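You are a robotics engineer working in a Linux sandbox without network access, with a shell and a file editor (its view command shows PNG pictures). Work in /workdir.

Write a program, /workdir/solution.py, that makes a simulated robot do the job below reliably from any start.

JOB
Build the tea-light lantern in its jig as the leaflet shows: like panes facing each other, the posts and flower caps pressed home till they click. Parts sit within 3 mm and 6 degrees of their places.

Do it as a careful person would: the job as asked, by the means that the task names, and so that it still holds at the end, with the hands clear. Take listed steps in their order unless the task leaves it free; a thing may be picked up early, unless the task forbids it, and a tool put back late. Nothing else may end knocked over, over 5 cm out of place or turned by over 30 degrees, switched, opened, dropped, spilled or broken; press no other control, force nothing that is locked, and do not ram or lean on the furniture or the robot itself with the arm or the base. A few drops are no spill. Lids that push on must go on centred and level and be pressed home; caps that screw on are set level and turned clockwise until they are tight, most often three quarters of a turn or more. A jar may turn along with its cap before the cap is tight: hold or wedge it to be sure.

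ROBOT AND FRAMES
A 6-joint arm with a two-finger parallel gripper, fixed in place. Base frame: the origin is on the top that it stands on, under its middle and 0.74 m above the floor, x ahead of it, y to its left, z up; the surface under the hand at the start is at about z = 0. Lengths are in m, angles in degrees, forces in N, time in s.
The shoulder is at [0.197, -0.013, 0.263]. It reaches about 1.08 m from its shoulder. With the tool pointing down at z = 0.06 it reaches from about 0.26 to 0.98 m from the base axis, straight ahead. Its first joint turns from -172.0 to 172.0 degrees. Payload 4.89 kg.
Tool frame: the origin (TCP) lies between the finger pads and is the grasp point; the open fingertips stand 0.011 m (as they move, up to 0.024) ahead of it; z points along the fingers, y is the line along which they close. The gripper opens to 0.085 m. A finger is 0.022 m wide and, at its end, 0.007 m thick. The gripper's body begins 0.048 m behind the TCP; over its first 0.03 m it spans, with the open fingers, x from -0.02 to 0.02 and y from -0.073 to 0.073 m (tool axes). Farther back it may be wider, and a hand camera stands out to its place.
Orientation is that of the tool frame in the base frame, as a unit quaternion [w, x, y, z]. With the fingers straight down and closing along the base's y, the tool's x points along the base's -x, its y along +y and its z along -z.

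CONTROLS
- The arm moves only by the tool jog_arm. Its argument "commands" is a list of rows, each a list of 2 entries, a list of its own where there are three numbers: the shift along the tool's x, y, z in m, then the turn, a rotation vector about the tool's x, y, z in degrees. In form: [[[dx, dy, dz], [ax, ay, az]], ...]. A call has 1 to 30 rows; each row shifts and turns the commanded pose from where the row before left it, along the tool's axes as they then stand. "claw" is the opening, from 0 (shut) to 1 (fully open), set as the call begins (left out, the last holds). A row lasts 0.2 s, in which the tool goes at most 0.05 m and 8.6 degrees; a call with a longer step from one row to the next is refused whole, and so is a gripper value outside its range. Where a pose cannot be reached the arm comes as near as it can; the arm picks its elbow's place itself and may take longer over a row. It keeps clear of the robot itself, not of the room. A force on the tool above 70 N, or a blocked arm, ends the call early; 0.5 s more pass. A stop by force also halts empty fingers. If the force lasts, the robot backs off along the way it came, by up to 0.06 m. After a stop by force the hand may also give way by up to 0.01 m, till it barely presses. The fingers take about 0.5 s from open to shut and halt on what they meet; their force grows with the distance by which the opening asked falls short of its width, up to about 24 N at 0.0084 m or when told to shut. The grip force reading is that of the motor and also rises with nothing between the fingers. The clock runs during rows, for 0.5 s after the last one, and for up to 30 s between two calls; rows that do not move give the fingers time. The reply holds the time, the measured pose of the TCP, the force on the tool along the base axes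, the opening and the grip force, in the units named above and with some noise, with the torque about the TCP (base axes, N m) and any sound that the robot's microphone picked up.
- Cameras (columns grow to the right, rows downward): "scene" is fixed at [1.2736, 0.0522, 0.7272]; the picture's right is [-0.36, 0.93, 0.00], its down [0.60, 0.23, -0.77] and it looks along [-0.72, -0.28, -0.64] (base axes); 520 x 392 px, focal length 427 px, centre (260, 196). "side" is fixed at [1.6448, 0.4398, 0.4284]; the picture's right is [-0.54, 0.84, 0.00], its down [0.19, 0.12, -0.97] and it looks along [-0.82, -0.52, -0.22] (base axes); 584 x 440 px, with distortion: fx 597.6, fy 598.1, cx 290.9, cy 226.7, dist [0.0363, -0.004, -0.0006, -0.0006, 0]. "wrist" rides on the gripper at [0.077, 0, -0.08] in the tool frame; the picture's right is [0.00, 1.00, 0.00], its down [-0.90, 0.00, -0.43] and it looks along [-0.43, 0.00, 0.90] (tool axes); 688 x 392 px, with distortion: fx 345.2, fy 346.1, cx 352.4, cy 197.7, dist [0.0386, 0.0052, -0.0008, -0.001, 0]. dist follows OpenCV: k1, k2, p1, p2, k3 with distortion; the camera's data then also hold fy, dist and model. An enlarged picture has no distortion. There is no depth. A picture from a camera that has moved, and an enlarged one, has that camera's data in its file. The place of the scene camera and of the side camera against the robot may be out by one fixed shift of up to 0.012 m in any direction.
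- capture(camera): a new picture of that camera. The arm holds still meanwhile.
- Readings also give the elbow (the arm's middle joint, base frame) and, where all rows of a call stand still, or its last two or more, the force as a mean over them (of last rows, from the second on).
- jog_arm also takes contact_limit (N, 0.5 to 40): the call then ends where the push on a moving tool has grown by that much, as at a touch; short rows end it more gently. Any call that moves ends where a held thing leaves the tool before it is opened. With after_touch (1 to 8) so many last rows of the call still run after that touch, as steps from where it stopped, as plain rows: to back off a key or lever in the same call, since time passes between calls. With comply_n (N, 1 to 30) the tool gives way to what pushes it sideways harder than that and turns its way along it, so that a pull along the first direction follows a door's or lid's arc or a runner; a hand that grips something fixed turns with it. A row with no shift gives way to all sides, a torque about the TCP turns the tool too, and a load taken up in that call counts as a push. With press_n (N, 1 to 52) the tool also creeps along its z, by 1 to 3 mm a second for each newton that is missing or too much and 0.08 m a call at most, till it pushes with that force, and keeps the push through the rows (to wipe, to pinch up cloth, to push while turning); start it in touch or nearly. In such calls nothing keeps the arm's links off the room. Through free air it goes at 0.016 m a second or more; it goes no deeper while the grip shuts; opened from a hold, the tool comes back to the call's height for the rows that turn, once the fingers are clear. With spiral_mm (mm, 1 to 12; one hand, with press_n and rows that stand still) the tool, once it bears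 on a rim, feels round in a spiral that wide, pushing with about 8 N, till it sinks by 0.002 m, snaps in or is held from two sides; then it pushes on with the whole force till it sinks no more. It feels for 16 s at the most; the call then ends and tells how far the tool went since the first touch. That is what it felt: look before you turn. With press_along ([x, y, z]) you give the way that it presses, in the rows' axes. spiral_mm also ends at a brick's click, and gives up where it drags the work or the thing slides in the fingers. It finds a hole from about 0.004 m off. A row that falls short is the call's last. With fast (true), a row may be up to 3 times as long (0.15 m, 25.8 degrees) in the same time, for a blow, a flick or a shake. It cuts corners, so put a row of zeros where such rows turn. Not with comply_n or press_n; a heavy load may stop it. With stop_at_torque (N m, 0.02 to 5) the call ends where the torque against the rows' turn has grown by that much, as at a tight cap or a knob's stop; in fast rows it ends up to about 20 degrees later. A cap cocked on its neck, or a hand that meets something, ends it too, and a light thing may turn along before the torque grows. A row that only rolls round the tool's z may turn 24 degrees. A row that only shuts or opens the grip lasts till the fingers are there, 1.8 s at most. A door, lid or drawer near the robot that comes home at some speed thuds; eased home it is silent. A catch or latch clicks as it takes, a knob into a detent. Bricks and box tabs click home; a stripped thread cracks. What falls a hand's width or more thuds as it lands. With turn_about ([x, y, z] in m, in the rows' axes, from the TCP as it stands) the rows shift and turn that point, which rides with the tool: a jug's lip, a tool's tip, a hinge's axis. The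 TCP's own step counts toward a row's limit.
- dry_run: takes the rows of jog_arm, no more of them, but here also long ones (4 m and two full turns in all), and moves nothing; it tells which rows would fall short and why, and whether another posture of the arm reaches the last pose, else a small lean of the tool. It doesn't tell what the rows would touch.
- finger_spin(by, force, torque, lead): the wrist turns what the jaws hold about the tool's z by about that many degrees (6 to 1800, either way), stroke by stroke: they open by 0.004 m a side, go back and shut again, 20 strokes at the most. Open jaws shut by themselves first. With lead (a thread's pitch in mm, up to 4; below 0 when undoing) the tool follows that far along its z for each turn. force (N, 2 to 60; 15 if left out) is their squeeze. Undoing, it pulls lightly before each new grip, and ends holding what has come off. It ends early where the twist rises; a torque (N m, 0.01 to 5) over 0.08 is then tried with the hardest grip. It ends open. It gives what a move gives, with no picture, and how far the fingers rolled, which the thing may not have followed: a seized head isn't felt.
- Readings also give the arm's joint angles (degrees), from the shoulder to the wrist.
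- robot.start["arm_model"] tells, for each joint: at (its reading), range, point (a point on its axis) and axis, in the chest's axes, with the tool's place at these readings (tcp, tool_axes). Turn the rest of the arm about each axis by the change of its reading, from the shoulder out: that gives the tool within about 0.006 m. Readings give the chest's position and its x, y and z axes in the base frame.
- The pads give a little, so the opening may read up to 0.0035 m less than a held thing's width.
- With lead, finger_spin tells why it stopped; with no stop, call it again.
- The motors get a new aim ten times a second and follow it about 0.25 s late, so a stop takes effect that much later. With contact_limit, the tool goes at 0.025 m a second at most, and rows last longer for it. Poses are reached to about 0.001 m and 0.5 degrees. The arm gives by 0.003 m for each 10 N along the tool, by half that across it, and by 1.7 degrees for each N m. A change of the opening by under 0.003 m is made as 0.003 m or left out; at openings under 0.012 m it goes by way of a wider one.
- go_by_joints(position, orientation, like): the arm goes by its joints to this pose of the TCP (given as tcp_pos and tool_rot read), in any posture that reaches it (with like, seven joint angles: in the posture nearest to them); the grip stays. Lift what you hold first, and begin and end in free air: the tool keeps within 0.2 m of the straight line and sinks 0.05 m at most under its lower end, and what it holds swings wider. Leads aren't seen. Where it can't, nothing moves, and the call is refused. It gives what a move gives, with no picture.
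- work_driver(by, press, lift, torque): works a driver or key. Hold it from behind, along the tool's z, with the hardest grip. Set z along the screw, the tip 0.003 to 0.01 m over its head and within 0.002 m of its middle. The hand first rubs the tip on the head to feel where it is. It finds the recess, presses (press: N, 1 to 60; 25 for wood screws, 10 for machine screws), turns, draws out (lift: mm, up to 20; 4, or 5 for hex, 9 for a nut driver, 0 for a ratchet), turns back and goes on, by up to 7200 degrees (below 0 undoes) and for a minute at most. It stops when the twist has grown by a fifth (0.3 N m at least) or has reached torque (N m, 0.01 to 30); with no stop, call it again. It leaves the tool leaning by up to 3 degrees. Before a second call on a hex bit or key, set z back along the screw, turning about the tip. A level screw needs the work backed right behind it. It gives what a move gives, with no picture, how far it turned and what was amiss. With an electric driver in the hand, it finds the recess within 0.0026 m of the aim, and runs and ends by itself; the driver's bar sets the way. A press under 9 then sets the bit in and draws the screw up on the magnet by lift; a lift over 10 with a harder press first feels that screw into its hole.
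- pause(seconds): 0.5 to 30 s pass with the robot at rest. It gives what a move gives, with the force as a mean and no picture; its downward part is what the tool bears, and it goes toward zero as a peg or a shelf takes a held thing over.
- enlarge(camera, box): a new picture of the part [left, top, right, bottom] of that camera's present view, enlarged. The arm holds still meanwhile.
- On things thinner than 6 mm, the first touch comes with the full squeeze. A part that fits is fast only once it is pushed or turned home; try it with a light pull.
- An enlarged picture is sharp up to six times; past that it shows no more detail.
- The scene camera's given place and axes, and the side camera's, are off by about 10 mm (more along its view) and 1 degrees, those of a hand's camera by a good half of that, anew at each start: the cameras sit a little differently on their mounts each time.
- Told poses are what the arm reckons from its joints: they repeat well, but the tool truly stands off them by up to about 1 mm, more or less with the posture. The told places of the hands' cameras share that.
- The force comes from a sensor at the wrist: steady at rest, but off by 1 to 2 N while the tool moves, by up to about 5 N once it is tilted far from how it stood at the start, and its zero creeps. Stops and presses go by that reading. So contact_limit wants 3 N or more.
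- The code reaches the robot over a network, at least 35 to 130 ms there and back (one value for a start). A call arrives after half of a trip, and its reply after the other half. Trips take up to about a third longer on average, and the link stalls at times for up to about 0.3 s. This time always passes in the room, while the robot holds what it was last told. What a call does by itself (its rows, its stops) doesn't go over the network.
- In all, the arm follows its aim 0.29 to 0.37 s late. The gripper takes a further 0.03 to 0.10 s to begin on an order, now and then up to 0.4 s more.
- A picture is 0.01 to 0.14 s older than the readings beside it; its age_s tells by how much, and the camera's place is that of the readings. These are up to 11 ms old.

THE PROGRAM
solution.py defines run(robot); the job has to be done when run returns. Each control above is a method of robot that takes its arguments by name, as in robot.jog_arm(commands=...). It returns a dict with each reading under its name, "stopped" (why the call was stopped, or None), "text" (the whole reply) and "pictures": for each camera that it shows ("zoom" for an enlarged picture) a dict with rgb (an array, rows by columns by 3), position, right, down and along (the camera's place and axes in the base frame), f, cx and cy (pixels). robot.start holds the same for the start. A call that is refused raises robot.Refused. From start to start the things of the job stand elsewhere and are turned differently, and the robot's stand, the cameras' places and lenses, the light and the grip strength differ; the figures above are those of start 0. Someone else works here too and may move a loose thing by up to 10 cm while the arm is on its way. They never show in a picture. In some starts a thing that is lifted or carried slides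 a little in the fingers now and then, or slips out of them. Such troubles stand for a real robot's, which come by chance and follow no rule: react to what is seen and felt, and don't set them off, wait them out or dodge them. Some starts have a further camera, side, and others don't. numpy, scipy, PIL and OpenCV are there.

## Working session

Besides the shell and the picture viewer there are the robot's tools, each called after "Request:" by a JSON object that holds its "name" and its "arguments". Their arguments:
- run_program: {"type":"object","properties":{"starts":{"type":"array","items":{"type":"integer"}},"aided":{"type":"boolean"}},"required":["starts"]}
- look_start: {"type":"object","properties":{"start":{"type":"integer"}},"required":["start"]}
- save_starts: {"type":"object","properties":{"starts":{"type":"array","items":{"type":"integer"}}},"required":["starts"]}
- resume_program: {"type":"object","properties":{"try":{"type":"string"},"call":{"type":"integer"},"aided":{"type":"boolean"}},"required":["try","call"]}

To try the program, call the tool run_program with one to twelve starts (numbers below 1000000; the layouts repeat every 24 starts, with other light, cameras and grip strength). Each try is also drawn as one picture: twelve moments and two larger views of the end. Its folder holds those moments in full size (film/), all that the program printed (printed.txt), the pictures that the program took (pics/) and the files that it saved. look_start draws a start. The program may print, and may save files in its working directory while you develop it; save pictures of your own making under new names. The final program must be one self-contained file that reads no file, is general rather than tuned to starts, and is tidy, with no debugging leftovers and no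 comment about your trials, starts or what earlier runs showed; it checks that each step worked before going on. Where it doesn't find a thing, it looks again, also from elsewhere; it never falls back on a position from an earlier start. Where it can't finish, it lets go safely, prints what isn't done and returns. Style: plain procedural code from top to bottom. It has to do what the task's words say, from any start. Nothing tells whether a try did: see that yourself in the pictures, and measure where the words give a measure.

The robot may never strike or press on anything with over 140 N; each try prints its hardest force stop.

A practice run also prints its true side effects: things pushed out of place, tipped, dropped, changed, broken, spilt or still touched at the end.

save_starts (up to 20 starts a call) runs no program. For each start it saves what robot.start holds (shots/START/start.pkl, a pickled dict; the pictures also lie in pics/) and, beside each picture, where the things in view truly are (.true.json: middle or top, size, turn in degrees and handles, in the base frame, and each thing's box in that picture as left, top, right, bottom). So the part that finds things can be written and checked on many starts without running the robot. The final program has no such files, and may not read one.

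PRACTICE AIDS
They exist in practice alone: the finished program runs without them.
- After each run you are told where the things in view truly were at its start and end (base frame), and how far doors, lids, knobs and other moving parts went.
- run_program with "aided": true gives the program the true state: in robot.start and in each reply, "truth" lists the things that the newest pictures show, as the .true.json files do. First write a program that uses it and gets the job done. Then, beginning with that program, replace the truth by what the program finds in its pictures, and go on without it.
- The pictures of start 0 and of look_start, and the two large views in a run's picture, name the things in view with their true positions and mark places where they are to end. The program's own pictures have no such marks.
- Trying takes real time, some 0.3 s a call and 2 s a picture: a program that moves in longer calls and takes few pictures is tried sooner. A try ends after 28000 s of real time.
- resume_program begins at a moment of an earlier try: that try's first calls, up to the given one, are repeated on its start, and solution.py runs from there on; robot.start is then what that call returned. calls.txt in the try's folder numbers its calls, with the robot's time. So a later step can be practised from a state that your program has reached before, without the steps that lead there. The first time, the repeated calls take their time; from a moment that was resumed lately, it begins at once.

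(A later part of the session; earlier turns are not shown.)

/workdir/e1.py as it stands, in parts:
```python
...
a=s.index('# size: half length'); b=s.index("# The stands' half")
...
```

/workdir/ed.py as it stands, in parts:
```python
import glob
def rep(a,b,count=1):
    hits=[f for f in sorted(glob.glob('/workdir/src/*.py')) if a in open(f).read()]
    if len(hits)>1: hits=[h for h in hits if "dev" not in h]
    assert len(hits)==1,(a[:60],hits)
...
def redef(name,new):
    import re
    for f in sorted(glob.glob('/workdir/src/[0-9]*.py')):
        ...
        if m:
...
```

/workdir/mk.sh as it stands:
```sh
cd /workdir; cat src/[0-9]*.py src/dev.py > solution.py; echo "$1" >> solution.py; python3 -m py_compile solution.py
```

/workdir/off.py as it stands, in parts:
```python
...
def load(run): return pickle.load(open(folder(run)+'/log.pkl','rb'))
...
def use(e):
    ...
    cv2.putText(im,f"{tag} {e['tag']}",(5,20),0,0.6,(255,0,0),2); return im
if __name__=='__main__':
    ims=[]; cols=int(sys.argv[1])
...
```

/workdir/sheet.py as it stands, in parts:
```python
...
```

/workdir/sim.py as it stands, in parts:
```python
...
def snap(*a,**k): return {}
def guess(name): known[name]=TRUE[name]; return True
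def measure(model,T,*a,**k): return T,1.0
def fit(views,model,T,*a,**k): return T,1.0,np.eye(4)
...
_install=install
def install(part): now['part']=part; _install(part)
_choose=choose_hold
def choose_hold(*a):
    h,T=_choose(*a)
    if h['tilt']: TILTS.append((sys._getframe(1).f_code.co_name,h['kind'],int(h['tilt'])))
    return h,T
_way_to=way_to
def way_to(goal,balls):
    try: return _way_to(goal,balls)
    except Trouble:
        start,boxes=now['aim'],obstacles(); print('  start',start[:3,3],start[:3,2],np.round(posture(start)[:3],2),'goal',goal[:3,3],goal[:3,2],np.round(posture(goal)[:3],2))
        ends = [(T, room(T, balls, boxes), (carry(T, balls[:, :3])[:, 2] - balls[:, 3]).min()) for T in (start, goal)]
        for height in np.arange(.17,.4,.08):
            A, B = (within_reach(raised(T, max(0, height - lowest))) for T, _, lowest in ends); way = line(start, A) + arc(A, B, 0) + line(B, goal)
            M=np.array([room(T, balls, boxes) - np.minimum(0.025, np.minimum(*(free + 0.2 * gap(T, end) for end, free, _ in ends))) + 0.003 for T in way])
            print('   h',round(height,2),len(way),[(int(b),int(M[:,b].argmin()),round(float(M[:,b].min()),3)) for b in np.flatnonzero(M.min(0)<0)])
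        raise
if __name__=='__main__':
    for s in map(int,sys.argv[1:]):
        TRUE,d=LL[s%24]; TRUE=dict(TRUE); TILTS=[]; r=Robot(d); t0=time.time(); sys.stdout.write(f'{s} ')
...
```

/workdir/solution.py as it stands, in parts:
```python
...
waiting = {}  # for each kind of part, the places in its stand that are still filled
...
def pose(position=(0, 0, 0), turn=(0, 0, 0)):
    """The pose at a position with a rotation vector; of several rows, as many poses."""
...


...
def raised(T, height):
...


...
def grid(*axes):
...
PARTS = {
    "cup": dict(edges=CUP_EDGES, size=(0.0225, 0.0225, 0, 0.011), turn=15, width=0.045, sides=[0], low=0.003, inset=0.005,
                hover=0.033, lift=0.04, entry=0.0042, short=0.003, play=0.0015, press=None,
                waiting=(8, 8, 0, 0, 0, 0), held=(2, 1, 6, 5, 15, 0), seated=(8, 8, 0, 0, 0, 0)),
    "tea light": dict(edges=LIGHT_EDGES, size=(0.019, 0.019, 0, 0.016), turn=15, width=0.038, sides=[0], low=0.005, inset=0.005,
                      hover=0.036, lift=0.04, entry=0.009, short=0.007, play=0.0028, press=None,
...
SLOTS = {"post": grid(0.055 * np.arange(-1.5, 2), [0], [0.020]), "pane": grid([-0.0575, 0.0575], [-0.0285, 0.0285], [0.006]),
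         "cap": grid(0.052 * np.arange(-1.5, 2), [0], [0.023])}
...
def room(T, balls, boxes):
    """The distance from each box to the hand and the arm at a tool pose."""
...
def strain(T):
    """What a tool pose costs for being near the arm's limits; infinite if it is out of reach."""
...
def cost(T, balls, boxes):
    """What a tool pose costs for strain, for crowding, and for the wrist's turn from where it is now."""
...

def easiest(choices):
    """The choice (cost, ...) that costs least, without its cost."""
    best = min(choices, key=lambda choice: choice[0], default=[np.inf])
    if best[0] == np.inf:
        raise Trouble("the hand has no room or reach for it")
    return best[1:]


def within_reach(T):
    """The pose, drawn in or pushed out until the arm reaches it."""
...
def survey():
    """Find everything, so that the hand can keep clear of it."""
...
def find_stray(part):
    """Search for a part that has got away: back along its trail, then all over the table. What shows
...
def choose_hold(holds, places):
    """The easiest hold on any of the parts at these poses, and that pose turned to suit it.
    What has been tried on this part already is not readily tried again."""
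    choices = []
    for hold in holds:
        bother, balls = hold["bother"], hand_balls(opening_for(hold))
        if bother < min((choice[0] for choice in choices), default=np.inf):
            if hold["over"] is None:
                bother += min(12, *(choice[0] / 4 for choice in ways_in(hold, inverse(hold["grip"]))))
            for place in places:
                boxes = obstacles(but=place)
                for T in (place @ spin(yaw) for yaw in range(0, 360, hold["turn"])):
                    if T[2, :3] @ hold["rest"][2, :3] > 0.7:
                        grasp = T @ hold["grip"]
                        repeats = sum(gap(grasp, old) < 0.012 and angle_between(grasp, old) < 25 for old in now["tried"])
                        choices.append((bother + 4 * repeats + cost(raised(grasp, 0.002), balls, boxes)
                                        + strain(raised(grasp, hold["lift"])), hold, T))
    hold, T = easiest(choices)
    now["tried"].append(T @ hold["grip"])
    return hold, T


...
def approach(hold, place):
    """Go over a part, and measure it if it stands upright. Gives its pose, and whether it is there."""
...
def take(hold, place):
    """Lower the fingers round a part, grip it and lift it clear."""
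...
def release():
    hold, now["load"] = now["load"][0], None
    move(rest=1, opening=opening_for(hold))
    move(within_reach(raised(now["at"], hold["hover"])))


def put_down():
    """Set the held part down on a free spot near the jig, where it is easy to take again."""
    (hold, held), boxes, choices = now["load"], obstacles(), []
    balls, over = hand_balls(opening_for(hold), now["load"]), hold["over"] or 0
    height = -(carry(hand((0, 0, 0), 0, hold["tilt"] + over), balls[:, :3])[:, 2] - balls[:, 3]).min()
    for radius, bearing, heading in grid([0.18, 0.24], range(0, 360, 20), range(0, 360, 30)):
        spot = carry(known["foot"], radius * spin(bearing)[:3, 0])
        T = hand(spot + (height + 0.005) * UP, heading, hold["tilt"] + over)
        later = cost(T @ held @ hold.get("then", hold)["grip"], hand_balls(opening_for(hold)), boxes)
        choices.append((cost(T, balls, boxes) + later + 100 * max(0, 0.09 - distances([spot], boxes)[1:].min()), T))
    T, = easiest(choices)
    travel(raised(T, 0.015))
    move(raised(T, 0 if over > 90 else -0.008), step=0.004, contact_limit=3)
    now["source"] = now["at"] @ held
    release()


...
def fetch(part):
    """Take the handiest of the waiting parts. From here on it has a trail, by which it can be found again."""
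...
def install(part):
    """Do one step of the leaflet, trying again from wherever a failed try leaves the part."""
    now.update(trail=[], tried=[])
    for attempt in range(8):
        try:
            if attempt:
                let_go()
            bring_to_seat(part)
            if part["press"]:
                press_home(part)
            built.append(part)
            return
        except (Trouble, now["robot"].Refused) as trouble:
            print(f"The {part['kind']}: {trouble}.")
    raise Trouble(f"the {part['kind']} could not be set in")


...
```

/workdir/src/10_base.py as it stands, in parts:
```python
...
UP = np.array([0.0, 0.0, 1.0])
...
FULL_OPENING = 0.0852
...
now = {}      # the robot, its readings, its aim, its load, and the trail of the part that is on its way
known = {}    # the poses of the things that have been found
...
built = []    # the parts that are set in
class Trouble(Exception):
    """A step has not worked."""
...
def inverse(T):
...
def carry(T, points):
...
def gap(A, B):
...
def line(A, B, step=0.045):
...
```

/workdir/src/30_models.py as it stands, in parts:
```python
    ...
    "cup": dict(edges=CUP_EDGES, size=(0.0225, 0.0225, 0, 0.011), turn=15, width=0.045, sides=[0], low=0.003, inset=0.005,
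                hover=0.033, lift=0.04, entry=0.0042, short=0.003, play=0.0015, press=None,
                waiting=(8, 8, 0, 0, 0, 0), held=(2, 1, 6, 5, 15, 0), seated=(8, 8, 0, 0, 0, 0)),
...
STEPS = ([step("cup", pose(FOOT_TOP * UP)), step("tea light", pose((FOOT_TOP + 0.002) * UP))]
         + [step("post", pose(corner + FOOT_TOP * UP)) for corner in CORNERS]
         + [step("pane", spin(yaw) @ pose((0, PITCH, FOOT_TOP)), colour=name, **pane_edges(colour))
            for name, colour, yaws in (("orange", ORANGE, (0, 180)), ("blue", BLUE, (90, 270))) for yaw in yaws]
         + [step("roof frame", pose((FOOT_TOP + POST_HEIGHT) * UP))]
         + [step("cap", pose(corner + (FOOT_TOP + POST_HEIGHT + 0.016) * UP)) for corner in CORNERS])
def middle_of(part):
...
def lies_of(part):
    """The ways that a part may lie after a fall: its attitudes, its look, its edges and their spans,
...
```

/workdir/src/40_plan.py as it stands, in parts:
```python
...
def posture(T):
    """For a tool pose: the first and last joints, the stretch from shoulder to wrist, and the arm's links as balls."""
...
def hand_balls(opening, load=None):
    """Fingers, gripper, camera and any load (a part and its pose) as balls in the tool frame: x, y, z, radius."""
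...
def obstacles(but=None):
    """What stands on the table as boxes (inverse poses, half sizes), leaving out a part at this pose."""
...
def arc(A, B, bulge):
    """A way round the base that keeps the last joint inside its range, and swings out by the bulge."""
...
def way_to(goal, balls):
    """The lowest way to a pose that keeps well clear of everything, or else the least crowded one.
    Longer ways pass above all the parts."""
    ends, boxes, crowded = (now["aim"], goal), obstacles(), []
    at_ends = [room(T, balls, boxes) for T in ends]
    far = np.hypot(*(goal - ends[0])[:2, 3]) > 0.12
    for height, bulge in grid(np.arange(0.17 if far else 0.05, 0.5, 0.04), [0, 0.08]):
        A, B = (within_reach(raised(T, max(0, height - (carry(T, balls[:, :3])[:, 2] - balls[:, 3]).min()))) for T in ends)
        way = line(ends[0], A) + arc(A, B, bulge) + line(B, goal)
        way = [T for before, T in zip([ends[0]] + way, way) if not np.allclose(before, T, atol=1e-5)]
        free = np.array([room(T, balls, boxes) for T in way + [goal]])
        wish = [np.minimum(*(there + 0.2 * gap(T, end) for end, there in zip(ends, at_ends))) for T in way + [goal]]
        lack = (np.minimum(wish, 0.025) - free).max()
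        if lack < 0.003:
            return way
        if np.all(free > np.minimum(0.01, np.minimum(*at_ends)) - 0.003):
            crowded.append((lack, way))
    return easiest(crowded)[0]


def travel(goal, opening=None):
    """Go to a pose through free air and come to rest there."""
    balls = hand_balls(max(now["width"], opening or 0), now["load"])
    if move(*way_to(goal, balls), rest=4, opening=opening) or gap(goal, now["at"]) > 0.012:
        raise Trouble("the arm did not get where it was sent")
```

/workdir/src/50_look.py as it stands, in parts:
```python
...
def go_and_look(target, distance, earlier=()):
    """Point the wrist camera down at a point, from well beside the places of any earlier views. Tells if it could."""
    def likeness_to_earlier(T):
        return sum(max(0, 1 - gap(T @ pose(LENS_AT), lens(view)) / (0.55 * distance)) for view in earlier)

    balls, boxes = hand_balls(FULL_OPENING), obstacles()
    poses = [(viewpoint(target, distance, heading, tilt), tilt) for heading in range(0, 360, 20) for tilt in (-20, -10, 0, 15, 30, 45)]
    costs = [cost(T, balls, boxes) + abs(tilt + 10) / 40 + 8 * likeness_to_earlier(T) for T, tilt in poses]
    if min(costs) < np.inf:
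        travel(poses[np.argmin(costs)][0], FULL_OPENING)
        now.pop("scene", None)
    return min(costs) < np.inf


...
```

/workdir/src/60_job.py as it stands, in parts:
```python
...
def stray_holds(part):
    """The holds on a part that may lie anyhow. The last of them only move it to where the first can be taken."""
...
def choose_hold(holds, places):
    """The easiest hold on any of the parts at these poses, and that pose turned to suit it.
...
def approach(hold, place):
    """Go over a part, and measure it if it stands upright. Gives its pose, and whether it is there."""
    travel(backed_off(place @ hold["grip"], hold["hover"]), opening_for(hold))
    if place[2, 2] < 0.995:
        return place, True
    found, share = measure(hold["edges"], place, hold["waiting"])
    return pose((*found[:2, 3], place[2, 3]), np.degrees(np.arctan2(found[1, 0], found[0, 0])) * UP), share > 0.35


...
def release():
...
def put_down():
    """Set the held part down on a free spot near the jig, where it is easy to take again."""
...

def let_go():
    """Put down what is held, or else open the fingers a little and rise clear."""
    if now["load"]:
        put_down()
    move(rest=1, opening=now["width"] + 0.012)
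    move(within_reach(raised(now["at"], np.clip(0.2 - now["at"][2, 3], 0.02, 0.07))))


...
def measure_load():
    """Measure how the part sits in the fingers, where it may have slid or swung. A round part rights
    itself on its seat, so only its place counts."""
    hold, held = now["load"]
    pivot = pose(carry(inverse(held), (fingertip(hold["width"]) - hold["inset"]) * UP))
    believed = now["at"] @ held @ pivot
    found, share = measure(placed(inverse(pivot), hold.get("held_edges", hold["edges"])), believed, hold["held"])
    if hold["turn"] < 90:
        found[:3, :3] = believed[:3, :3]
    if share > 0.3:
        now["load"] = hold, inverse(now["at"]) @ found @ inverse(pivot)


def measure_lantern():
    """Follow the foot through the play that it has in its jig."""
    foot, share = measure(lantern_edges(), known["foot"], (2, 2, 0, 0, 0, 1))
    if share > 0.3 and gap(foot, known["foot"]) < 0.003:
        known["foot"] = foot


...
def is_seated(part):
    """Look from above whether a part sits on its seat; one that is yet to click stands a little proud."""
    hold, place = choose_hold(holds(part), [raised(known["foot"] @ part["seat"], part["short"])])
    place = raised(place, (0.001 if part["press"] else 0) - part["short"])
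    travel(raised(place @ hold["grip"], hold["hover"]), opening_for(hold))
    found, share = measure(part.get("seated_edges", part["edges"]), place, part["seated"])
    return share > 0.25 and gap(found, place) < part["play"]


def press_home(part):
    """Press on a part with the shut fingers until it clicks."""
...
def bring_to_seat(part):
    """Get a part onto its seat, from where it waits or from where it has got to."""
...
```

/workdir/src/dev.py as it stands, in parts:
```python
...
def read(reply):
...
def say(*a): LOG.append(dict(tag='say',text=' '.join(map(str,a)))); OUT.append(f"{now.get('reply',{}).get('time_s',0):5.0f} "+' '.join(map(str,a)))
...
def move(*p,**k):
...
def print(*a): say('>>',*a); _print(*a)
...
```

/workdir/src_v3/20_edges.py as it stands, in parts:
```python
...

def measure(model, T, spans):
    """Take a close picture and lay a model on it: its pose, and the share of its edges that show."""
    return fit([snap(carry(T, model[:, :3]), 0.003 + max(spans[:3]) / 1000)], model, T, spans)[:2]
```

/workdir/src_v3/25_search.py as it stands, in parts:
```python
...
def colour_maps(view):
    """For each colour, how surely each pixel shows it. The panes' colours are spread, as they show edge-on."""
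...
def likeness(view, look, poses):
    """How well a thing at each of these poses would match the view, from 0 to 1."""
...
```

```bash
cd /workdir && python3 - <<'E'
from ed import *
rep('''                        choices.append((bother + 4 * repeats + cost(raised(grasp, 0.002), balls, boxes)
                                        + strain(raised(grasp, hold["lift"])), hold, T))
''','''                        choices.append((bother + 4 * repeats + cost_from_above(grasp, balls, boxes) + strain(raised(grasp, hold["lift"])), hold, T))
''')
rep('''def easiest(choices):''','''def cost_from_above(T, balls, boxes):
    """The cost of a tool pose that is reached from above."""
    total = cost(raised(T, 0.002), balls, boxes)
    if total < np.inf and min(room(within_reach(raised(T, height)), balls, boxes).min() for height in (0.05, 0.15)) < 0.002:
        return np.inf
    return total


def easiest(choices):''')
rep('''choices.append((cost(T, balls, boxes) + later''','''choices.append((cost_from_above(T, balls, boxes) + later''')
rep('''later = cost(T @ held''','''later = cost_from_above(T @ held''')
rep("for attempt in range(8):","for attempt in range(12):")
E
bash mk.sh "DROPS={0:.5,1:.4,10:.5,11:.3,12:.5,13:.6,14:.7}"; tail -1 solution.py
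```

```text
DROPS={0:.5,1:.4,10:.5,11:.3,12:.5,13:.6,14:.7}
```

Request:
{"name": "run_program", "arguments": {"starts": [27,31,32], "aided": true}}

```text
start 27: the program ran to its end; ended at 572 s after 338 calls; force stops 0; side effects: lantern cap is still touched; picture: runs/029_start27/film.png
truly, at the start (base frame, m): brass cup middle [0.364, -0.585, 0.006], turned -99.0 degrees; pink tea light middle [0.043, -0.666, 0.008], turned -97.0 degrees; orange pane middle [0.354, -0.836, 0.054], turned -112.0 degrees; blue pane middle [0.311, -0.943, 0.054], turned -112.0 degrees; orange pane middle [0.364, -0.964, 0.054], turned -112.0 degrees; blue pane middle [0.407, -0.857, 0.054], turned -112.0 degrees; roof frame middle [0.155, -0.288, 0.011], turned 85.0 degrees; corner post middle [0.077, -0.747, 0.068], turned -73.0 degrees; corner post middle [0.093, -0.799, 0.068], turned -73.0 degrees; corner post middle [0.109, -0.852, 0.068], turned -73.0 degrees; corner post middle [0.125, -0.905, 0.068], turned -73.0 degrees; flower cap middle [0.296, -0.265, 0.026], turned -106.0 degrees; flower cap middle [0.346, -0.279, 0.026], turned -56.0 degrees; flower cap middle [0.396, -0.294, 0.026], turned -6.0 degrees; flower cap middle [0.445, -0.308, 0.026], turned 44.0 degrees; lantern foot middle [0.235, -0.6, 0.02], turned -90.0 degrees
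truly, at the end (base frame, m): brass cup middle [0.235, -0.599, 0.033], turned -117.0 degrees; pink tea light middle [0.075, -0.638, 0.008], turned -74.0 degrees; orange pane middle [0.187, -0.599, 0.075], turned -90.0 degrees; blue pane middle [0.235, -0.552, 0.075], turned 179.0 degrees; orange pane middle [0.283, -0.601, 0.075], turned 90.0 degrees; blue pane middle [0.235, -0.648, 0.075], turned 180.0 degrees; roof frame middle [0.235, -0.6, 0.136], turned 89.0 degrees; corner post middle [0.187, -0.551, 0.075], turned -90.0 degrees; corner post middle [0.187, -0.647, 0.075], turned -90.0 degrees; corner post middle [0.283, -0.648, 0.075], turned -90.0 degrees; corner post middle [0.283, -0.552, 0.075], turned -90.0 degrees; flower cap middle [0.278, -0.359, 0.034], turned 38.0 degrees; flower cap middle [0.346, -0.279, 0.026], turned -56.0 degrees; flower cap middle [0.396, -0.294, 0.026], turned -6.0 degrees; flower cap middle [0.445, -0.308, 0.026], turned 44.0 degrees; peg strip middle [0.371, -0.286, 0.014], turned -106.0 degrees
The cup: DEV drop.
The tea light: DEV drop.
The roof frame: DEV drop.
The cap: DEV drop.
The cap: it has to be put down and taken anew.
The cap: the hand has no room or reach for it.
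The cap: the hand has no room or reach for it.
The cap: the hand has no room or reach for it.
The cap: the hand has no room or reach for it.
The cap: the hand has no room or reach for it.
The cap: the hand has no room or reach for it.
The cap: the hand has no room or reach for it.
The cap: the hand has no room or reach for it.
The cap: the hand has no room or reach for it.
The cap: the hand has no room or reach for it.
Stopped, as the cap could not be set in. Not done: cap, cap, cap, cap.
The hand is not clear, as the hand has no room or reach for it.

start 31: the program ran to its end; ended at 3434 s after 1392 calls; force stops 0; side effects: none; picture: runs/029_start31/film.png
truly, at the start (base frame, m): brass cup middle [0.472, 0.347, 0.006], turned -17.0 degrees; pink tea light middle [0.565, 0.422, 0.008], turned -103.0 degrees; orange pane middle [0.435, 0.005, 0.054], turned -117.0 degrees; blue pane middle [0.383, -0.098, 0.054], turned -117.0 degrees; orange pane middle [0.433, -0.124, 0.054], turned -117.0 degrees; blue pane middle [0.486, -0.021, 0.054], turned -117.0 degrees; roof frame middle [0.772, 0.324, 0.011], turned 106.0 degrees; corner post middle [0.4, 0.181, 0.068], turned -159.0 degrees; corner post middle [0.349, 0.161, 0.068], turned -159.0 degrees; corner post middle [0.297, 0.141, 0.068], turned -159.0 degrees; corner post middle [0.246, 0.121, 0.068], turned -159.0 degrees; flower cap middle [0.748, 0.584, 0.026], turned -138.0 degrees; flower cap middle [0.782, 0.545, 0.026], turned -88.0 degrees; flower cap middle [0.817, 0.506, 0.026], turned -38.0 degrees; flower cap middle [0.852, 0.468, 0.026], turned 12.0 degrees; pane stand middle [0.434, -0.059, 0.013], turned -117.0 degrees
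truly, at the end (base frame, m): brass cup middle [0.59, 0.186, 0.033], turned -30.0 degrees; pink tea light middle [0.59, 0.186, 0.037], turned -146.0 degrees; orange pane middle [0.557, 0.221, 0.075], turned -135.0 degrees; blue pane middle [0.624, 0.221, 0.075], turned -45.0 degrees; orange pane middle [0.624, 0.153, 0.075], turned -135.0 degrees; blue pane middle [0.556, 0.153, 0.075], turned -45.0 degrees; roof frame middle [0.683, 0.148, 0.065], turned 137.0 degrees; corner post middle [0.591, 0.255, 0.075], turned -135.0 degrees; corner post middle [0.523, 0.187, 0.075], turned -135.0 degrees; corner post middle [0.59, 0.119, 0.075], turned -135.0 degrees; corner post middle [0.658, 0.187, 0.075], turned -135.0 degrees; flower cap middle [0.748, 0.584, 0.026], turned -138.0 degrees; flower cap middle [0.782, 0.545, 0.026], turned -88.0 degrees; flower cap middle [0.817, 0.506, 0.026], turned -38.0 degrees; flower cap middle [0.852, 0.468, 0.026], turned 12.0 degrees; post stand middle [0.323, 0.151, 0.01], turned -159.0 degrees
The cup: DEV drop.
The cup: it does not sit right.
The tea light: DEV drop.
The roof frame: DEV drop.
The roof frame: the hand has no room or reach for it.
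The roof frame: the hand has no room or reach for it.
The roof frame: the hand has no room or reach for it.
The roof frame: the hand has no room or reach for it.
The roof frame: the hand has no room or reach for it.
The roof frame: the hand has no room or reach for it.
The roof frame: the hand has no room or reach for it.
The roof frame: the hand has no room or reach for it.
The roof frame: the hand has no room or reach for it.
The roof frame: the hand has no room or reach for it.
The roof frame: the hand has no room or reach for it.
Stopped, as the roof frame could not be set in. Not done: roof frame, cap, cap, cap, cap.

start 32: the program ran to its end; ended at 854 s after 548 calls; force stops 0; side effects: none; picture: runs/029_start32/film.png
truly, at the start (base frame, m): brass cup middle [0.609, 0.002, 0.006], turned 20.0 degrees; pink tea light middle [0.84, 0.002, 0.008], turned -47.0 degrees; orange pane middle [0.338, -0.22, 0.054], turned -170.0 degrees; blue pane middle [0.225, -0.239, 0.054], turned -170.0 degrees; orange pane middle [0.234, -0.295, 0.054], turned -170.0 degrees; blue pane middle [0.348, -0.276, 0.054], turned -170.0 degrees; roof frame middle [0.801, -0.233, 0.011], turned -151.0 degrees; corner post middle [0.434, -0.057, 0.068], turned 151.0 degrees; corner post middle [0.386, -0.03, 0.068], turned 151.0 degrees; corner post middle [0.338, -0.003, 0.068], turned 151.0 degrees; corner post middle [0.29, 0.024, 0.068], turned 151.0 degrees; flower cap middle [0.951, -0.092, 0.026], turned -171.0 degrees; flower cap middle [0.959, -0.143, 0.026], turned -121.0 degrees; flower cap middle [0.967, -0.194, 0.026], turned -71.0 degrees; flower cap middle [0.975, -0.246, 0.026], turned -21.0 degrees; leaflet middle [0.525, -0.485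, 0.133], turned -178.0 degrees
truly, at the end (base frame, m): brass cup middle [0.55, -0.185, 0.033], turned -18.0 degrees; pink tea light middle [0.765, -0.074, 0.008], turned -32.0 degrees; orange pane middle [0.55, -0.137, 0.075], turned 180.0 degrees; blue pane middle [0.598, -0.184, 0.075], turned -90.0 degrees; orange pane middle [0.55, -0.233, 0.075], turned -180.0 degrees; blue pane middle [0.502, -0.184, 0.075], turned -90.0 degrees; roof frame middle [0.55, -0.185, 0.136], turned -180.0 degrees; corner post middle [0.598, -0.137, 0.075], turned 180.0 degrees; corner post middle [0.502, -0.137, 0.075], turned -180.0 degrees; corner post middle [0.502, -0.233, 0.075], turned -180.0 degrees; corner post middle [0.598, -0.233, 0.075], turned 180.0 degrees; flower cap middle [0.598, -0.137, 0.144], turned -165.0 degrees; flower cap middle [0.502, -0.137, 0.144], turned -123.0 degrees; flower cap middle [0.598, -0.233, 0.144], turned -105.0 degrees; flower cap middle [0.502, -0.233, 0.144], turned -10.0 degrees; lantern foot middle [0.55, -0.185, 0.02], turned -180.0 degrees
The cup: DEV drop.
The tea light: DEV drop.
The roof frame: DEV drop.
The cap: DEV drop.
The cap: DEV drop.
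The cap: DEV drop.
The cap: it has to be put down and taken anew.
The cap: DEV drop.
The lantern is built.
```

```bash
cd /workdir && python3 r2.py 29 | cut -c1-170 | awk '!s[substr($0,index($0,">>"))]++ || !/no room/'; grep -A1 -h "DEV drop" runs/029_start*/out.txt | grep is_seated | cut -c1-80; grep -B12 "cup: it does not" runs/029_start31/out.txt | cut -c1-140;  grep -A2 "cup: it does not" runs/029_start31/out.txt | cut -c1-140
```

```text
== 029_start27
66 !thud  >> cup: DEV drop.
127 .70 .86 #23 [351,-579,10] t13 e0.5 tilt0 room8.14.  OK
146 !thud  >> tea light: DEV drop.
264 spiral  OK
444 !thud  >> roof frame: DEV drop.
504 .71 .79 #81 [169,-352,6] t0 e1.0 tilt0 room4.52.  OK
523 !thud  >> cap: DEV drop.
572 .49 .61 #96 [276,-359,4] t179 e1.0 tilt-65 room4.21.  >> cap: it has to be put down and taken anew.
572   >> cap: the hand has no room or reach for it.
572   >> Stopped, as the cap could not be set in. Not done: cap, c
572   >> hand is not clear, as the hand has no room or reach for i
== 029_start31
61 !thud  >> cup: DEV drop.
119 .58 .82 #22 [516,293,5] t0 e0.7 tilt0 room5.19.  >> cup: it does not sit right.
172 .30 .43 #33 [591,186,32] t0 e0.8 tilt0 room5.11.  OK
189 !thud  >> tea light: DEV drop.
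252 .79 .95 #48 [581,353,8] t1 e0.2 tilt0 room7.23.  OK
386 spiral  OK
522   >> roof frame: DEV drop.
793 .05x .08x .05x .06x .06x .03x .09x .05x .06x .04x .04x .03x .03x .10x .05x #140 [516,776,28] t44 e411.2 >> roof frame: the hand has no room or reach for it.
3431   >> Stopped, as the roof frame could not be set in. Not done:
== 029_start32
58 !thud  >> cup: DEV drop.
113 .64 .82 #22 [586,-66,6] t0 e0.4 tilt0 room6.12.  OK
130 !thud  >> tea light: DEV drop.
401 !thud  >> roof frame: DEV drop.
462 .72 .77 #84 [692,-247,20] t12 e0.2 tilt0 room16.47.  OK
479 !thud  >> cap: DEV drop.
538 .81 .84 #98 [833,-129,3] t1 e0.5 tilt0 room3.58.  OK
555 !thud  >> cap: DEV drop.
617 .72 .83 #113 [778,-152,3] t1 e0.4 tilt0 room3.72.  OK
635 !thud  >> cap: DEV drop.
706 .71 .30 .45 .63 #134 [807,-220,3] t177 e0.5 tilt-65 room3.47.  >> cap: it has to be put down and taken anew.
774 downF .78 .81 #141 [785,-182,3] t0 e0.2 tilt0 room3.72.  OK
791 !thud  >> cap: DEV drop.
852 .71 .84 #156 [746,-228,3] t1 e0.8 tilt0 room3.65.  >> lantern is built.
   75   #17 is_seated [-1.7, 2.7, 0.0] [0.0, 0.0, 0.0] 0.15 
  155   #31 is_seated [-2.1, 0.5, 0.0] [0.0, 0.0, 0.0] 0.27 
  453   #75 is_seated [0.4, -4.5, 0.0] [0.0, 0.0, 0.0] 0.17 
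  532   #90 is_seated [-0.1, 0.9, 0.0] [0.0, 0.0, 0.0] 0.23 
   70   #16 is_seated [-0.7, -0.5, 0.0] [0.0, 0.0, -0.0] 0.20 
  198   #42 is_seated [-4.3, -1.4, 0.0] [0.0, 0.0, 0.0] 0.27 
  529   #95 is_seated [7.8, -4.1, 0.0] [0.0, 0.0, -0.0] 0.14 
   67   #16 is_seated [-0.6, -0.5, 0.0] [0.0, 0.0, 0.0] 0.15 
  139   #31 is_seated [-2.1, -0.1, 0.0] [0.0, 0.0, -0.0] 0.27 
  410   #78 is_seated [8.0, 4.2, 0.0] [0.0, 0.0, 0.0] 0.12 
  487   #92 is_seated [-2.1, -0.7, 0.0] [0.0, 0.0, 0.0] 0.65 
  564   #107 is_seated [-2.0, 0.6, 0.0] [0.0, 0.0, -0.0] 0.85 
  643   #122 is_seated [-2.8, -0.5, 0.0] [0.0, 0.0, -0.0] 0.95 
  799   #150 is_seated [-1.9, 1.5, 0.0] [0.0, 0.0, -0.0] 0.30 
   61     [([0.516, 0.293, 0.006], 0)]
   61     [([0.516, 0.293, 0.006], 0)]
   61 >> The cup: DEV drop.
   70   #16 is_seated [-0.7, -0.5, 0.0] [0.0, 0.0, -0.0] 0.20 
   82   NOTE #19 stray 3 views [517.0, 300.0] 0.58 [516.0, 293.0, 6.0] t 6 | true-est [-0.2, 0.3, 0.2] t0
   95   NOTE #22 stray 3 views [516.0, 293.0] 0.82 [516.0, 293.0, 5.0] t 0 | true-est [0.3, 0.3, 0.7] t0
   95   NOTE grip [516. 293.] tilt 0.0 low 0.003 roll -110 stretch 0.425 room [ 5. 19. 32.]
  101   #23 approach [0.3, -0.0, 0.0] [0.0, 0.0, -0.0] 0.86 | true-est [0.1, 0.2, 0.7] t0
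  111   #24 measure_load [1.1, 0.0, -0.7] [-0.9, 2.5, -0.0] 0.60 | true-est [-1.7, 0.1, 0.6] t0
  111   #25 measure_lantern [0.0, -0.0, 0.0] [0.0, 0.0, 0.1] 0.55 
  115    set_in touch True [0.3, 0.1, 0.9] 53.3 [-0.9, -0.8, 1.3]
  119   #26 is_seated [-1.7, -0.3, 0.0] [0.0, 0.0, 0.0] 0.56 
  119 >> The cup: it does not sit right.
  119 >> The cup: it does not sit right.
  124   #27 is_seated [-1.3, -0.7, 0.0] [0.0, 0.0, -0.0] 0.69 
  135   NOTE #30 stray 3 views [591.0, 187.0] 0.30 [591.0, 186.0, 32.0] t 1 | true-est [-0.0, 0.3, 0.8] t0
```

```bash
cd /workdir && cat > t34.py <<'E'
from off import *
import collections
R=collections.defaultdict(list)
for run in map(int,sys.argv[1:]):
  for d in sorted(glob.glob(f'/workdir/runs/{run:03d}_start*')):
    L=pickle.load(open(d+'/log.pkl','rb'))
    for n,e in enumerate(L):
        if e['tag'].startswith('look_at'): colour_maps(e['c']); e['c'].pop('maps')
        if not e['tag'].startswith('is_seated'): continue
        v=use(e); part=STEPS[e['step']]; kind=part['kind']; c=carry(known['foot']@part['seat'],middle_of(part) if kind!='roof frame' else .0105*UP)
        there=any(np.linalg.norm(t['centre']-c)<.003 and kind.split()[0] in t['name'] for t in e['truth'])
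        look=lies_of(part)[0][1]; R[kind,there].append([e['share'],gap(e['found'],e['T'])*1000]+[likeness(v,lk,e['found'][None])[0] for lk in (look,look[:1],look[:2])]); v.pop('maps')
for k in sorted(R): a=np.array(R[k]); print(k,len(a),'min',a.min(0).round(2),'max',a.max(0).round(2))
E
python3 t34.py 27 28 29; cat > t33.py <<'E'
exec(open('off.py').read().split("if __name__")[0])
np.set_printoptions(suppress=True,precision=3)
L=load('29s27'); e=L[96]; use(e); now['tried']=[]; part=STEPS[11]; h,T=choose_hold(stray_holds(part),[e['stray']])
now['aim']=now['at']=raised(T@h['grip'],.03); now['load']=h,inverse(h['grip']); now['width']=.031
def why(goal,balls):
    start,boxes=now['aim'],obstacles(); print('  start',start[:3,3],start[:3,2],np.round(posture(start)[:3],2),'goal',goal[:3,3],goal[:3,2],np.round(posture(goal)[:3],2))
    ends = [(T, room(T, balls, boxes), (carry(T, balls[:, :3])[:, 2] - balls[:, 3]).min()) for T in (start, goal)]
    for height in np.arange(.17,.4,.12):
        A, B = (within_reach(raised(T, max(0, height - lowest))) for T, _, lowest in ends); way = line(start, A) + arc(A, B, 0) + line(B, goal)
        M=np.array([room(T, balls, boxes) for T in way])
        print('   h',round(height,2),len(way),[(int(b),int(M[:,b].argmin()),round(float(M[:,b].min()),3),round(float(M[0,b]),3),round(float(M[-1,b]),3)) for b in np.flatnonzero(M.min(0)<0.01)])
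def travel(goal,opening=None):
    balls=hand_balls(.031,now['load']); why(goal,balls); way_to(goal,balls); raise SystemExit
try: put_down()
except Trouble as t: print(t)
E
python3 t33.py
```

```text
('cap', False) 6 min [0.22 0.92 0.   0.   0.  ] max [0.95 2.88 0.   0.07 0.  ]
('cap', True) 4 min [0.92 0.16 0.89 0.82 0.83] max [1.   1.39 0.91 0.92 0.87]
('cup', False) 3 min [0.15 0.79 0.   0.04 0.  ] max [0.2  3.16 0.   0.07 0.18]
('cup', True) 5 min [0.56 0.32 0.67 0.74 0.76] max [0.69 1.72 0.76 0.95 0.94]
('pane', True) 12 min [0.61 0.02 0.   0.51 0.31] max [1.   0.6  0.27 0.73 0.43]
('post', False) 72 min [0.09 2.79 0.   0.13 0.  ] max [ 0.35 12.14  0.61  0.94  0.47]
('post', True) 33 min [0.84 0.08 0.61 0.42 0.44] max [0.98 1.27 0.84 0.87 0.78]
('roof frame', False) 13 min [0.09 3.23 0.   0.04 0.  ] max [ 0.19 10.77  0.    0.28  0.18]
('roof frame', True) 2 min [0.66 0.37 0.65 0.41 0.41] max [0.67 0.64 0.74 0.61 0.56]
('tea light', False) 3 min [0.27 2.09 0.   0.   0.  ] max [0.27 4.5  0.   0.   0.  ]
('tea light', True) 1 min [1.   0.57 0.85 0.72 0.85] max [1.   0.57 0.85 0.72 0.85]
  start [ 0.264 -0.366  0.051] [ 0.784  0.473 -0.402] [-104.48   20.78    0.41] goal [-0.002 -0.639  0.061] [-0.41  -0.709 -0.574] [-102.07   10.51    0.42]
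   h 0.17 24 [(2, 3, 0.006, 0.006, 0.074)]
   h 0.29 29 [(2, 5, 0.006, 0.007, 0.074)]
the hand has no room or reach for it
```

```bash
cd /workdir && python3 - <<'E'
from ed import *
rep('''np.minimum(0.01, np.minimum(*at_ends)) - 0.003):''','''np.minimum(0.005, np.minimum(*at_ends)) - 0.003):''')
rep('''    return easiest(crowded)[0]
''','''    return easiest(crowded)[0] if crowded else None
''')
rep('''or else the least crowded one.
''','''or else the least crowded one, if any.
''')
redef('travel','''
def travel(goal, opening=None):
    """Go to a pose through free air and come to rest there."""
    way = way_to(goal, hand_balls(max(now["width"], opening or 0), now["load"]))
    if way is None:
        raise Trouble("the arm has no free way")
    if move(*way, rest=4, opening=opening) or gap(goal, now["at"]) > 0.012:
        raise Trouble("the arm did not get where it was sent")
''')
rep('''    if min(costs) < np.inf:
        travel(poses[np.argmin(costs)][0], FULL_OPENING)
        now.pop("scene", None)
    return min(costs) < np.inf
''','''    for k in np.argsort(costs)[:4]:
        if costs[k] < np.inf and way_to(poses[k][0], balls) is not None:
            travel(poses[k][0], FULL_OPENING)
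            now.pop("scene", None)
            return True
    return False
''')
rep('''    found, share = measure(part.get("seated_edges", part["edges"]), place, part["seated"])
    return share > 0.25 and gap(found, place) < part["play"]
''','''    found, share, view = measure(part.get("seated_edges", part["edges"]), place, part["seated"])
    colour = likeness(view, lies_of(part)[0][1][:1], found[None])[0]
    return share > 0.35 and colour > 0.2 and gap(found, place) < part["play"]
''')
redef('measure','''
def measure(model, T, spans):
    """Take a close picture and lay a model on it. Gives its pose, the share of its edges that show, and the view."""
    view = snap(carry(T, model[:, :3]), 0.003 + max(spans[:3]) / 1000)
    return *fit([view], model, T, spans)[:2], view
''')
rep('''found, share = measure(hold["edges"]''','''found, share, _ = measure(hold["edges"]''')
rep('''found, share = measure(placed''','''found, share, _ = measure(placed''')
rep('''foot, share = measure(lantern''','''foot, share, _ = measure(lantern''')
rep("short=0.003, play=0.0015","short=0.003, play=0.0025")
redef('install','''
def install(part):
    """Do one step of the leaflet, trying again from wherever a failed try leaves the part."""
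    troubles = []
    now.update(trail=[], tried=[])
    while len(troubles) < 15 and troubles[-4:] != troubles[-1:] * 4 or not troubles:
        try:
            if troubles:
                let_go()
            bring_to_seat(part)
            if part["press"]:
                press_home(part)
            built.append(part)
            return
        except (Trouble, now["robot"].Refused) as trouble:
            print(f"The {part['kind']}: {trouble}.")
            troubles.append(str(trouble))
    raise Trouble(f"the {part['kind']} could not be set in")
''')
rep('''    while len(troubles) < 15 and troubles[-4:] != troubles[-1:] * 4 or not troubles:
        try:''','''    for _ in range(15):
        try:''')
rep('''            troubles.append(str(trouble))
''','''            troubles.append(str(trouble))
            if troubles[-4:] == [str(trouble)] * 4:
                break
''')
rep('''    try:
        let_go()
    except (Trouble, robot.Refused) as trouble:
        print(f"The hand is not clear, as {trouble}.")
''','''    try:
        let_go()
    except Trouble:
        if now["load"]:
            move(raised(now["at"], -now["at"][2, 3]), step=0.005, contact_limit=3)
            release()
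''')
s=open('sim.py').read().replace("def measure(model,T,*a,**k): return T,1.0","def measure(model,T,*a,**k): return T,1.0,{}\ndef likeness(*a): return [1.0]"); a=s.index('_way_to=way_to'); b=s.index("if __name__"); open('sim.py','w').write(s[:a]+s[b:])
E
bash mk.sh "ONLY=[2,3,4,5,6,7]; DROPS={6:.5,7:.6}"; python3 sim.py 3 7 2>&1 | cut -c1-100
```

```text
3 The lantern is built.
    455 s {'smin': 0.225, 'smax': 0.807, 'roll': 151.982, 'wall': 0.012} [('fetch', 'post', 10), ('f
7 The lantern is built.
    441 s {'smin': 0.208, 'smax': 0.806, 'roll': 151.695, 'wall': 0.061} [('fetch', 'post', -10), ('
```

Request:
{"name": "run_program", "arguments": {"starts": [32,33], "aided": true}}

```text
start 32: the program ran to its end; ended at 340 s after 200 calls; force stops 0; side effects: none; picture: runs/030_start32/film.png
truly, at the start (base frame, m): brass cup middle [0.609, 0.002, 0.006], turned 20.0 degrees; pink tea light middle [0.84, 0.002, 0.008], turned -47.0 degrees; orange pane middle [0.338, -0.22, 0.054], turned -170.0 degrees; blue pane middle [0.225, -0.239, 0.054], turned -170.0 degrees; orange pane middle [0.234, -0.295, 0.054], turned -170.0 degrees; blue pane middle [0.348, -0.276, 0.054], turned -170.0 degrees; roof frame middle [0.801, -0.233, 0.011], turned -151.0 degrees; corner post middle [0.434, -0.057, 0.068], turned 151.0 degrees; corner post middle [0.386, -0.03, 0.068], turned 151.0 degrees; corner post middle [0.338, -0.003, 0.068], turned 151.0 degrees; corner post middle [0.29, 0.024, 0.068], turned 151.0 degrees; flower cap middle [0.951, -0.092, 0.026], turned -171.0 degrees; flower cap middle [0.959, -0.143, 0.026], turned -121.0 degrees; flower cap middle [0.967, -0.194, 0.026], turned -71.0 degrees; flower cap middle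 [0.975, -0.246, 0.026], turned -21.0 degrees; leaflet middle [0.525, -0.485, 0.133], turned -178.0 degrees
truly, at the end (base frame, m): brass cup middle [0.609, 0.002, 0.006], turned 20.0 degrees; pink tea light middle [0.84, 0.002, 0.008], turned -47.0 degrees; orange pane middle [0.232, -0.27, 0.064], turned 10.0 degrees; blue pane middle [0.224, -0.237, 0.054], turned -170.0 degrees; orange pane middle [0.235, -0.299, 0.054], turned -170.0 degrees; blue pane middle [0.348, -0.28, 0.054], turned -170.0 degrees; roof frame middle [0.801, -0.233, 0.011], turned -151.0 degrees; corner post middle [0.598, -0.137, 0.075], turned 180.0 degrees; corner post middle [0.502, -0.137, 0.075], turned 180.0 degrees; corner post middle [0.501, -0.233, 0.075], turned 179.0 degrees; corner post middle [0.597, -0.233, 0.075], turned 180.0 degrees; flower cap middle [0.951, -0.092, 0.026], turned -171.0 degrees; flower cap middle [0.959, -0.143, 0.026], turned -121.0 degrees; flower cap middle [0.967, -0.194, 0.026], turned -71.0 degrees; flower cap middle [0.975, -0.246, 0.026], turned -21.0 degrees; pane stand middle [0.286, -0.258, 0.013], turned -170.0 degrees
The pane: DEV drop.
The pane: the hand has no room or reach for it.
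The pane: the hand has no room or reach for it.
The pane: the hand has no room or reach for it.
The pane: the hand has no room or reach for it.
Stopped, as the pane could not be set in. Not done: post, post, pane, pane, pane, pane, roof frame, cap, cap, cap, cap.

start 33: the program ran to its end; ended at 1213 s after 606 calls; force stops 0; side effects: none; picture: runs/030_start33/film.png
truly, at the start (base frame, m): brass cup middle [0.791, -0.124, 0.006], turned 40.0 degrees; pink tea light middle [0.605, -0.102, 0.008], turned 65.0 degrees; orange pane middle [0.291, -0.339, 0.054], turned -160.0 degrees; blue pane middle [0.182, -0.377, 0.054], turned -160.0 degrees; orange pane middle [0.201, -0.431, 0.054], turned -160.0 degrees; blue pane middle [0.31, -0.392, 0.054], turned -160.0 degrees; roof frame middle [0.758, -0.317, 0.011], turned -58.0 degrees; corner post middle [0.419, -0.071, 0.068], turned -161.0 degrees; corner post middle [0.367, -0.089, 0.068], turned -161.0 degrees; corner post middle [0.315, -0.107, 0.068], turned -161.0 degrees; corner post middle [0.263, -0.125, 0.068], turned -161.0 degrees; flower cap middle [0.932, -0.213, 0.026], turned -178.0 degrees; flower cap middle [0.934, -0.265, 0.026], turned -128.0 degrees; flower cap middle [0.936, -0.317, 0.026], turned -78.0 degrees; flower cap middle [0.937, -0.369, 0.026], turned -28.0 degrees; post stand middle [0.341, -0.098, 0.01], turned -161.0 degrees
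truly, at the end (base frame, m): brass cup middle [0.791, -0.124, 0.006], turned 40.0 degrees; pink tea light middle [0.605, -0.102, 0.008], turned 65.0 degrees; orange pane middle [0.412, -0.229, 0.002], turned -180.0 degrees; blue pane middle [0.182, -0.378, 0.054], turned -161.0 degrees; orange pane middle [0.556, -0.237, 0.081], turned -1.0 degrees; blue pane middle [0.31, -0.392, 0.054], turned -161.0 degrees; roof frame middle [0.758, -0.317, 0.011], turned -58.0 degrees; corner post middle [0.603, -0.237, 0.076], turned 179.0 degrees; corner post middle [0.507, -0.236, 0.085], turned 179.0 degrees; corner post middle [0.506, -0.332, 0.085], turned -180.0 degrees; corner post middle [0.602, -0.333, 0.076], turned 180.0 degrees; flower cap middle [0.932, -0.213, 0.026], turned -178.0 degrees; flower cap middle [0.934, -0.265, 0.026], turned -128.0 degrees; flower cap middle [0.936, -0.317, 0.026], turned -78.0 degrees; flower cap middle [0.937, -0.369, 0.026], turned -28.0 degrees; post stand middle [0.341, -0.098, 0.01], turned -161.0 degrees
The pane: DEV drop.
The pane: the fingers did not close on it.
The pane: it has to be put down and taken anew.
The pane: the fingers did not close on it.
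The pane: it slipped out of the fingers.
The pane: the fingers did not close on it.
The pane: the fingers met something on their way down.
The pane: the fingers did not close on it.
The pane: the fingers did not close on it.
The pane: it has to be put down and taken anew.
The pane: the arm did not get where it was sent.
The pane: DEV drop.
The pane: the fingers did not close on it.
The pane: the fingers did not close on it.
The pane: it has to be put down and taken anew.
The pane: it would not go in.
The pane: the fingers did not close on it.
The pane: the hand has no room or reach for it.
The pane: the hand has no room or reach for it.
The pane: the hand has no room or reach for it.
The pane: the hand has no room or reach for it.
Stopped, as the pane could not be set in. Not done: post, pane, pane, pane, pane, roof frame, cap, cap, cap, cap.
```

```bash
cd /workdir && python3 r2.py 30 | cut -c1-170 | uniq -f1; grep -n "measure_load\|set_in\|take touch\|  !" runs/030_start33/out.txt | awk '$2>190' | cut -c5-150 | head -40
```

```text
== 030_start32
80 spiral  OK
192 !thud  >> pane: DEV drop.
226 .20x .59 #42 [233,-272,66] t141 e3.3 >> pane: the hand has no room or reach for it.
265 .52 .55 #49 [233,-272,66] t140 e2.8 >> pane: the hand has no room or reach for it.
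300 .51 .54 #56 [233,-271,66] t41 e2.6 >> pane: the hand has no room or reach for it.
335 .55 .59 #63 [232,-272,66] t40 e3.0 >> pane: the hand has no room or reach for it.
335   >> Stopped, as the pane could not be set in. Not done: post,
== 030_start33
83 spiral  OK
196 !thud  >> pane: DEV drop.
249 .75 .91 #42 [548,-416,13] t102 e0.6 tilt0 room8.21.  >> pane: the fingers did not close on it.
295 .88 .93 #49 [608,-412,12] t76 e0.5 tilt0 room9.21.  >> pane: it has to be put down and taken anew.
350 downT .90 .88 #56 [381,-224,2] t91 e0.1 tilt-45 room3.18.  >> pane: the fingers did not close on it.
429 .24x .28x .85 .87 #69 [401,-263,2] t90 e0.4 tilt-45 room2.6. !thud  >> pane: it slipped out of the fingers.
480 .79 .90 #78 [438,-293,15] t90 e0.4 tilt-35 room0.6. touch  >> pane: the fingers did not close on it.
534 .71 .74 #85 [448,-300,15] t90 e0.5 tilt-25 room-1.3. touch  >> pane: the fingers met something on their way down.
586 .75 .74 #92 [447,-300,15] t90 e0.7 tilt-25 room-0.4. touch  >> pane: the fingers did not close on it.
637 .69 .81 #99 [450,-303,18] t96 e0.3 tilt0 room5.5.  >> pane: the fingers did not close on it.
686 .72 .89 #106 [455,-306,20] t96 e0.5 tilt-25 room5.8.  >> pane: it has to be put down and taken anew.
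761 downT .71 .90 #113 [369,-245,1] t90 e0.6 tilt-45 room1.18. touch  >> pane: the arm did not get where it was sent.
792 !thud,  >> pane: DEV drop.
837 .78 .80 #128 [262,-341,28] t90 e0.4 tilt0 room-0.1. touch touch  >> pane: the fingers did not close on it.
890 .68 .91 #137 [278,-330,27] t90 e0.5 tilt0 room-0.3. touch  >> pane: the fingers did not close on it.
938 .64 .93 #144 [288,-322,27] t90 e0.6 tilt0 room0.5.  >> pane: it has to be put down and taken anew.
1017 downT .88 .92 #151 [360,-196,2] t90 e0.3 tilt-35 room1.26. touch  >> pane: it would not go in.
1070 downF .92 .88 #161 [396,-228,2] t90 e0.4 tilt-35 room1.13. touch  >> pane: the fingers did not close on it.
1104 .86 .82 #168 [412,-230,2] t89 e0.6 >> pane: the hand has no room or reach for it.
1136 .85 .82 #175 [412,-229,2] t91 e0.4 >> pane: the hand has no room or reach for it.
1172 .78 .83 #182 [412,-229,2] t89 e0.5 >> pane: the hand has no room or reach for it.
1208 .59 .89 #189 [412,-229,2] t90 e0.4 >> pane: the hand has no room or reach for it.
1208   >> Stopped, as the pane could not be set in. Not done: post,
 196   ! thud  [0.3601, -0.3917, 0.264]
 429   ! thud stopped in row 7: the held thing left the tool; the commande [0.4435, -0.239, 0.2046]
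 474    take touch True  29.9 [0.7, -0.3, 2.6]
  534    take touch True  29.8 [0.9, -0.3, 2.8]
  583    take touch True  29.4 [1.3, 0.0, 2.1]
  741    take touch True  16.5 [0.8, -1.2, -1.5]
  750   #114 measure_load [-0.1, 1.9, -1.0] [-1.9, 0.1, -0.0] 0.98 | true-est [-0.1, 0.6, -0.4] t2
  756    set_in touch True [0.2, 0.0, 29.0] 137.1 [1.3, 0.4, -0.6]
  761   ! None stopped in row 4: the held thing left the tool; the commande [0.5487, -0.2482, 0.1853]
  792   ! thud, thud  [0.4149, -0.3542, 0.2655]
  834    take touch True  37.7 [1.0, -0.4, -0.6]
  837   ! None stopped in row 1: the held thing left the tool; the commande [0.2782, -0.3664, 0.0494]
  837    take touch True  49.4 [-0.7, -1.0, 8.4]
  886    take touch True  38.5 [0.4, -0.8, 1.0]
  993    take touch True  15.6 [1.5, 0.2, -0.7]
 1002   #152 measure_load [0.0, 0.8, -0.1] [-1.8, -0.0, 0.0] 0.98 | true-est [0.4, 1.0, -0.2] t2
 1005    set_in touch True [0.0, -0.1, 116.5] 222.2 [1.6, -0.6, 0.3]
 1008   #153 measure_load [-0.1, 0.2, 0.3] [0.0, 0.3, -0.0] 0.88 | true-est [-0.2, 0.2, 0.2] t0
 1011    set_in touch True [-0.2, -0.0, 115.8] 221.2 [1.3, -0.7, -0.8]
 1014   #154 measure_load [-0.1, 0.1, 0.5] [0.1, 0.7, -0.0] 0.79 | true-est [-0.1, 0.3, -0.5] t1
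 1016    set_in touch True [0.3, 0.9, 116.3] 221.2 [1.5, -0.8, -0.3]
 1068    take touch True  15.7 [1.6, 0.3, 0.3]
```

```bash
cd /workdir && python3 - <<'E'
from ed import *
rep('''    move(within_reach(raised(now["at"], hold["hover"])))''','''    move(now["at"] @ pose(-0.02 * UP), within_reach(raised(now["at"] @ pose(-0.02 * UP), hold["hover"] - 0.02)))''')
rep("grid([0.18, 0.24], range(0, 360, 20), range(0, 360, 30))","grid([0.19, 0.27], range(0, 360, 15), range(0, 360, 30))")
rep("100 * max(0, 0.09 - distances","100 * max(0, 0.12 - distances")
E
cat > x_flat.py <<'E'

def run2(robot):
    for table in (now, known, seen_in, waiting, built): table.clear()
    now.update(robot=robot, load=None, mount=np.eye(4)); read(robot.start); now["aim"] = now["at"]
    waiting.update({kind: SLOTS.get(kind, np.zeros((1, 3))) for kind in PARTS})
    survey(); part=STEPS[6]; now.update(kind='pane',k=6,seat=part['seat'],trail=[],tried=[])
    fetch(part); h,held=now['load']; now['load']=dict(h,over=25),held; put_down()
    for i in range(8):
        try:
            place=find_stray(part); now.update(source=place,trail=[place[:3,3]],tried=[])
            H=[h for h in stray_holds(part) if h['width']>.08 and (h['tilt']==0 if i%2 else h['over'] is None)]
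            hold,place=choose_hold(H,[place]); approach(hold,place); now['why']=True
            take(hold,place); say('>> HELD',now['width']); now['why']=False
            move(raised(now['at'],-.035),step=.01); move(raised(now['at'],-.008),step=.004,contact_limit=3); release()
        except Trouble as t:
            say('>>',t,now['width']); now['why']=False; let_go()
_run=run2
_m2=move
def move(*p,**k):
    r=_m2(*p,**k)
    if now.get('why') and ('contact_limit' in k or 'opening' in k): say('>>   z',round(now['at'][2,3]*1000,1),'w',now['width'],'f',now['reply']['ft_force'],now['reply']['moment'])
    return r
E
cat src/[0-9]*.py src/dev.py x_flat.py > solution.py
```

```text
(no output)
```

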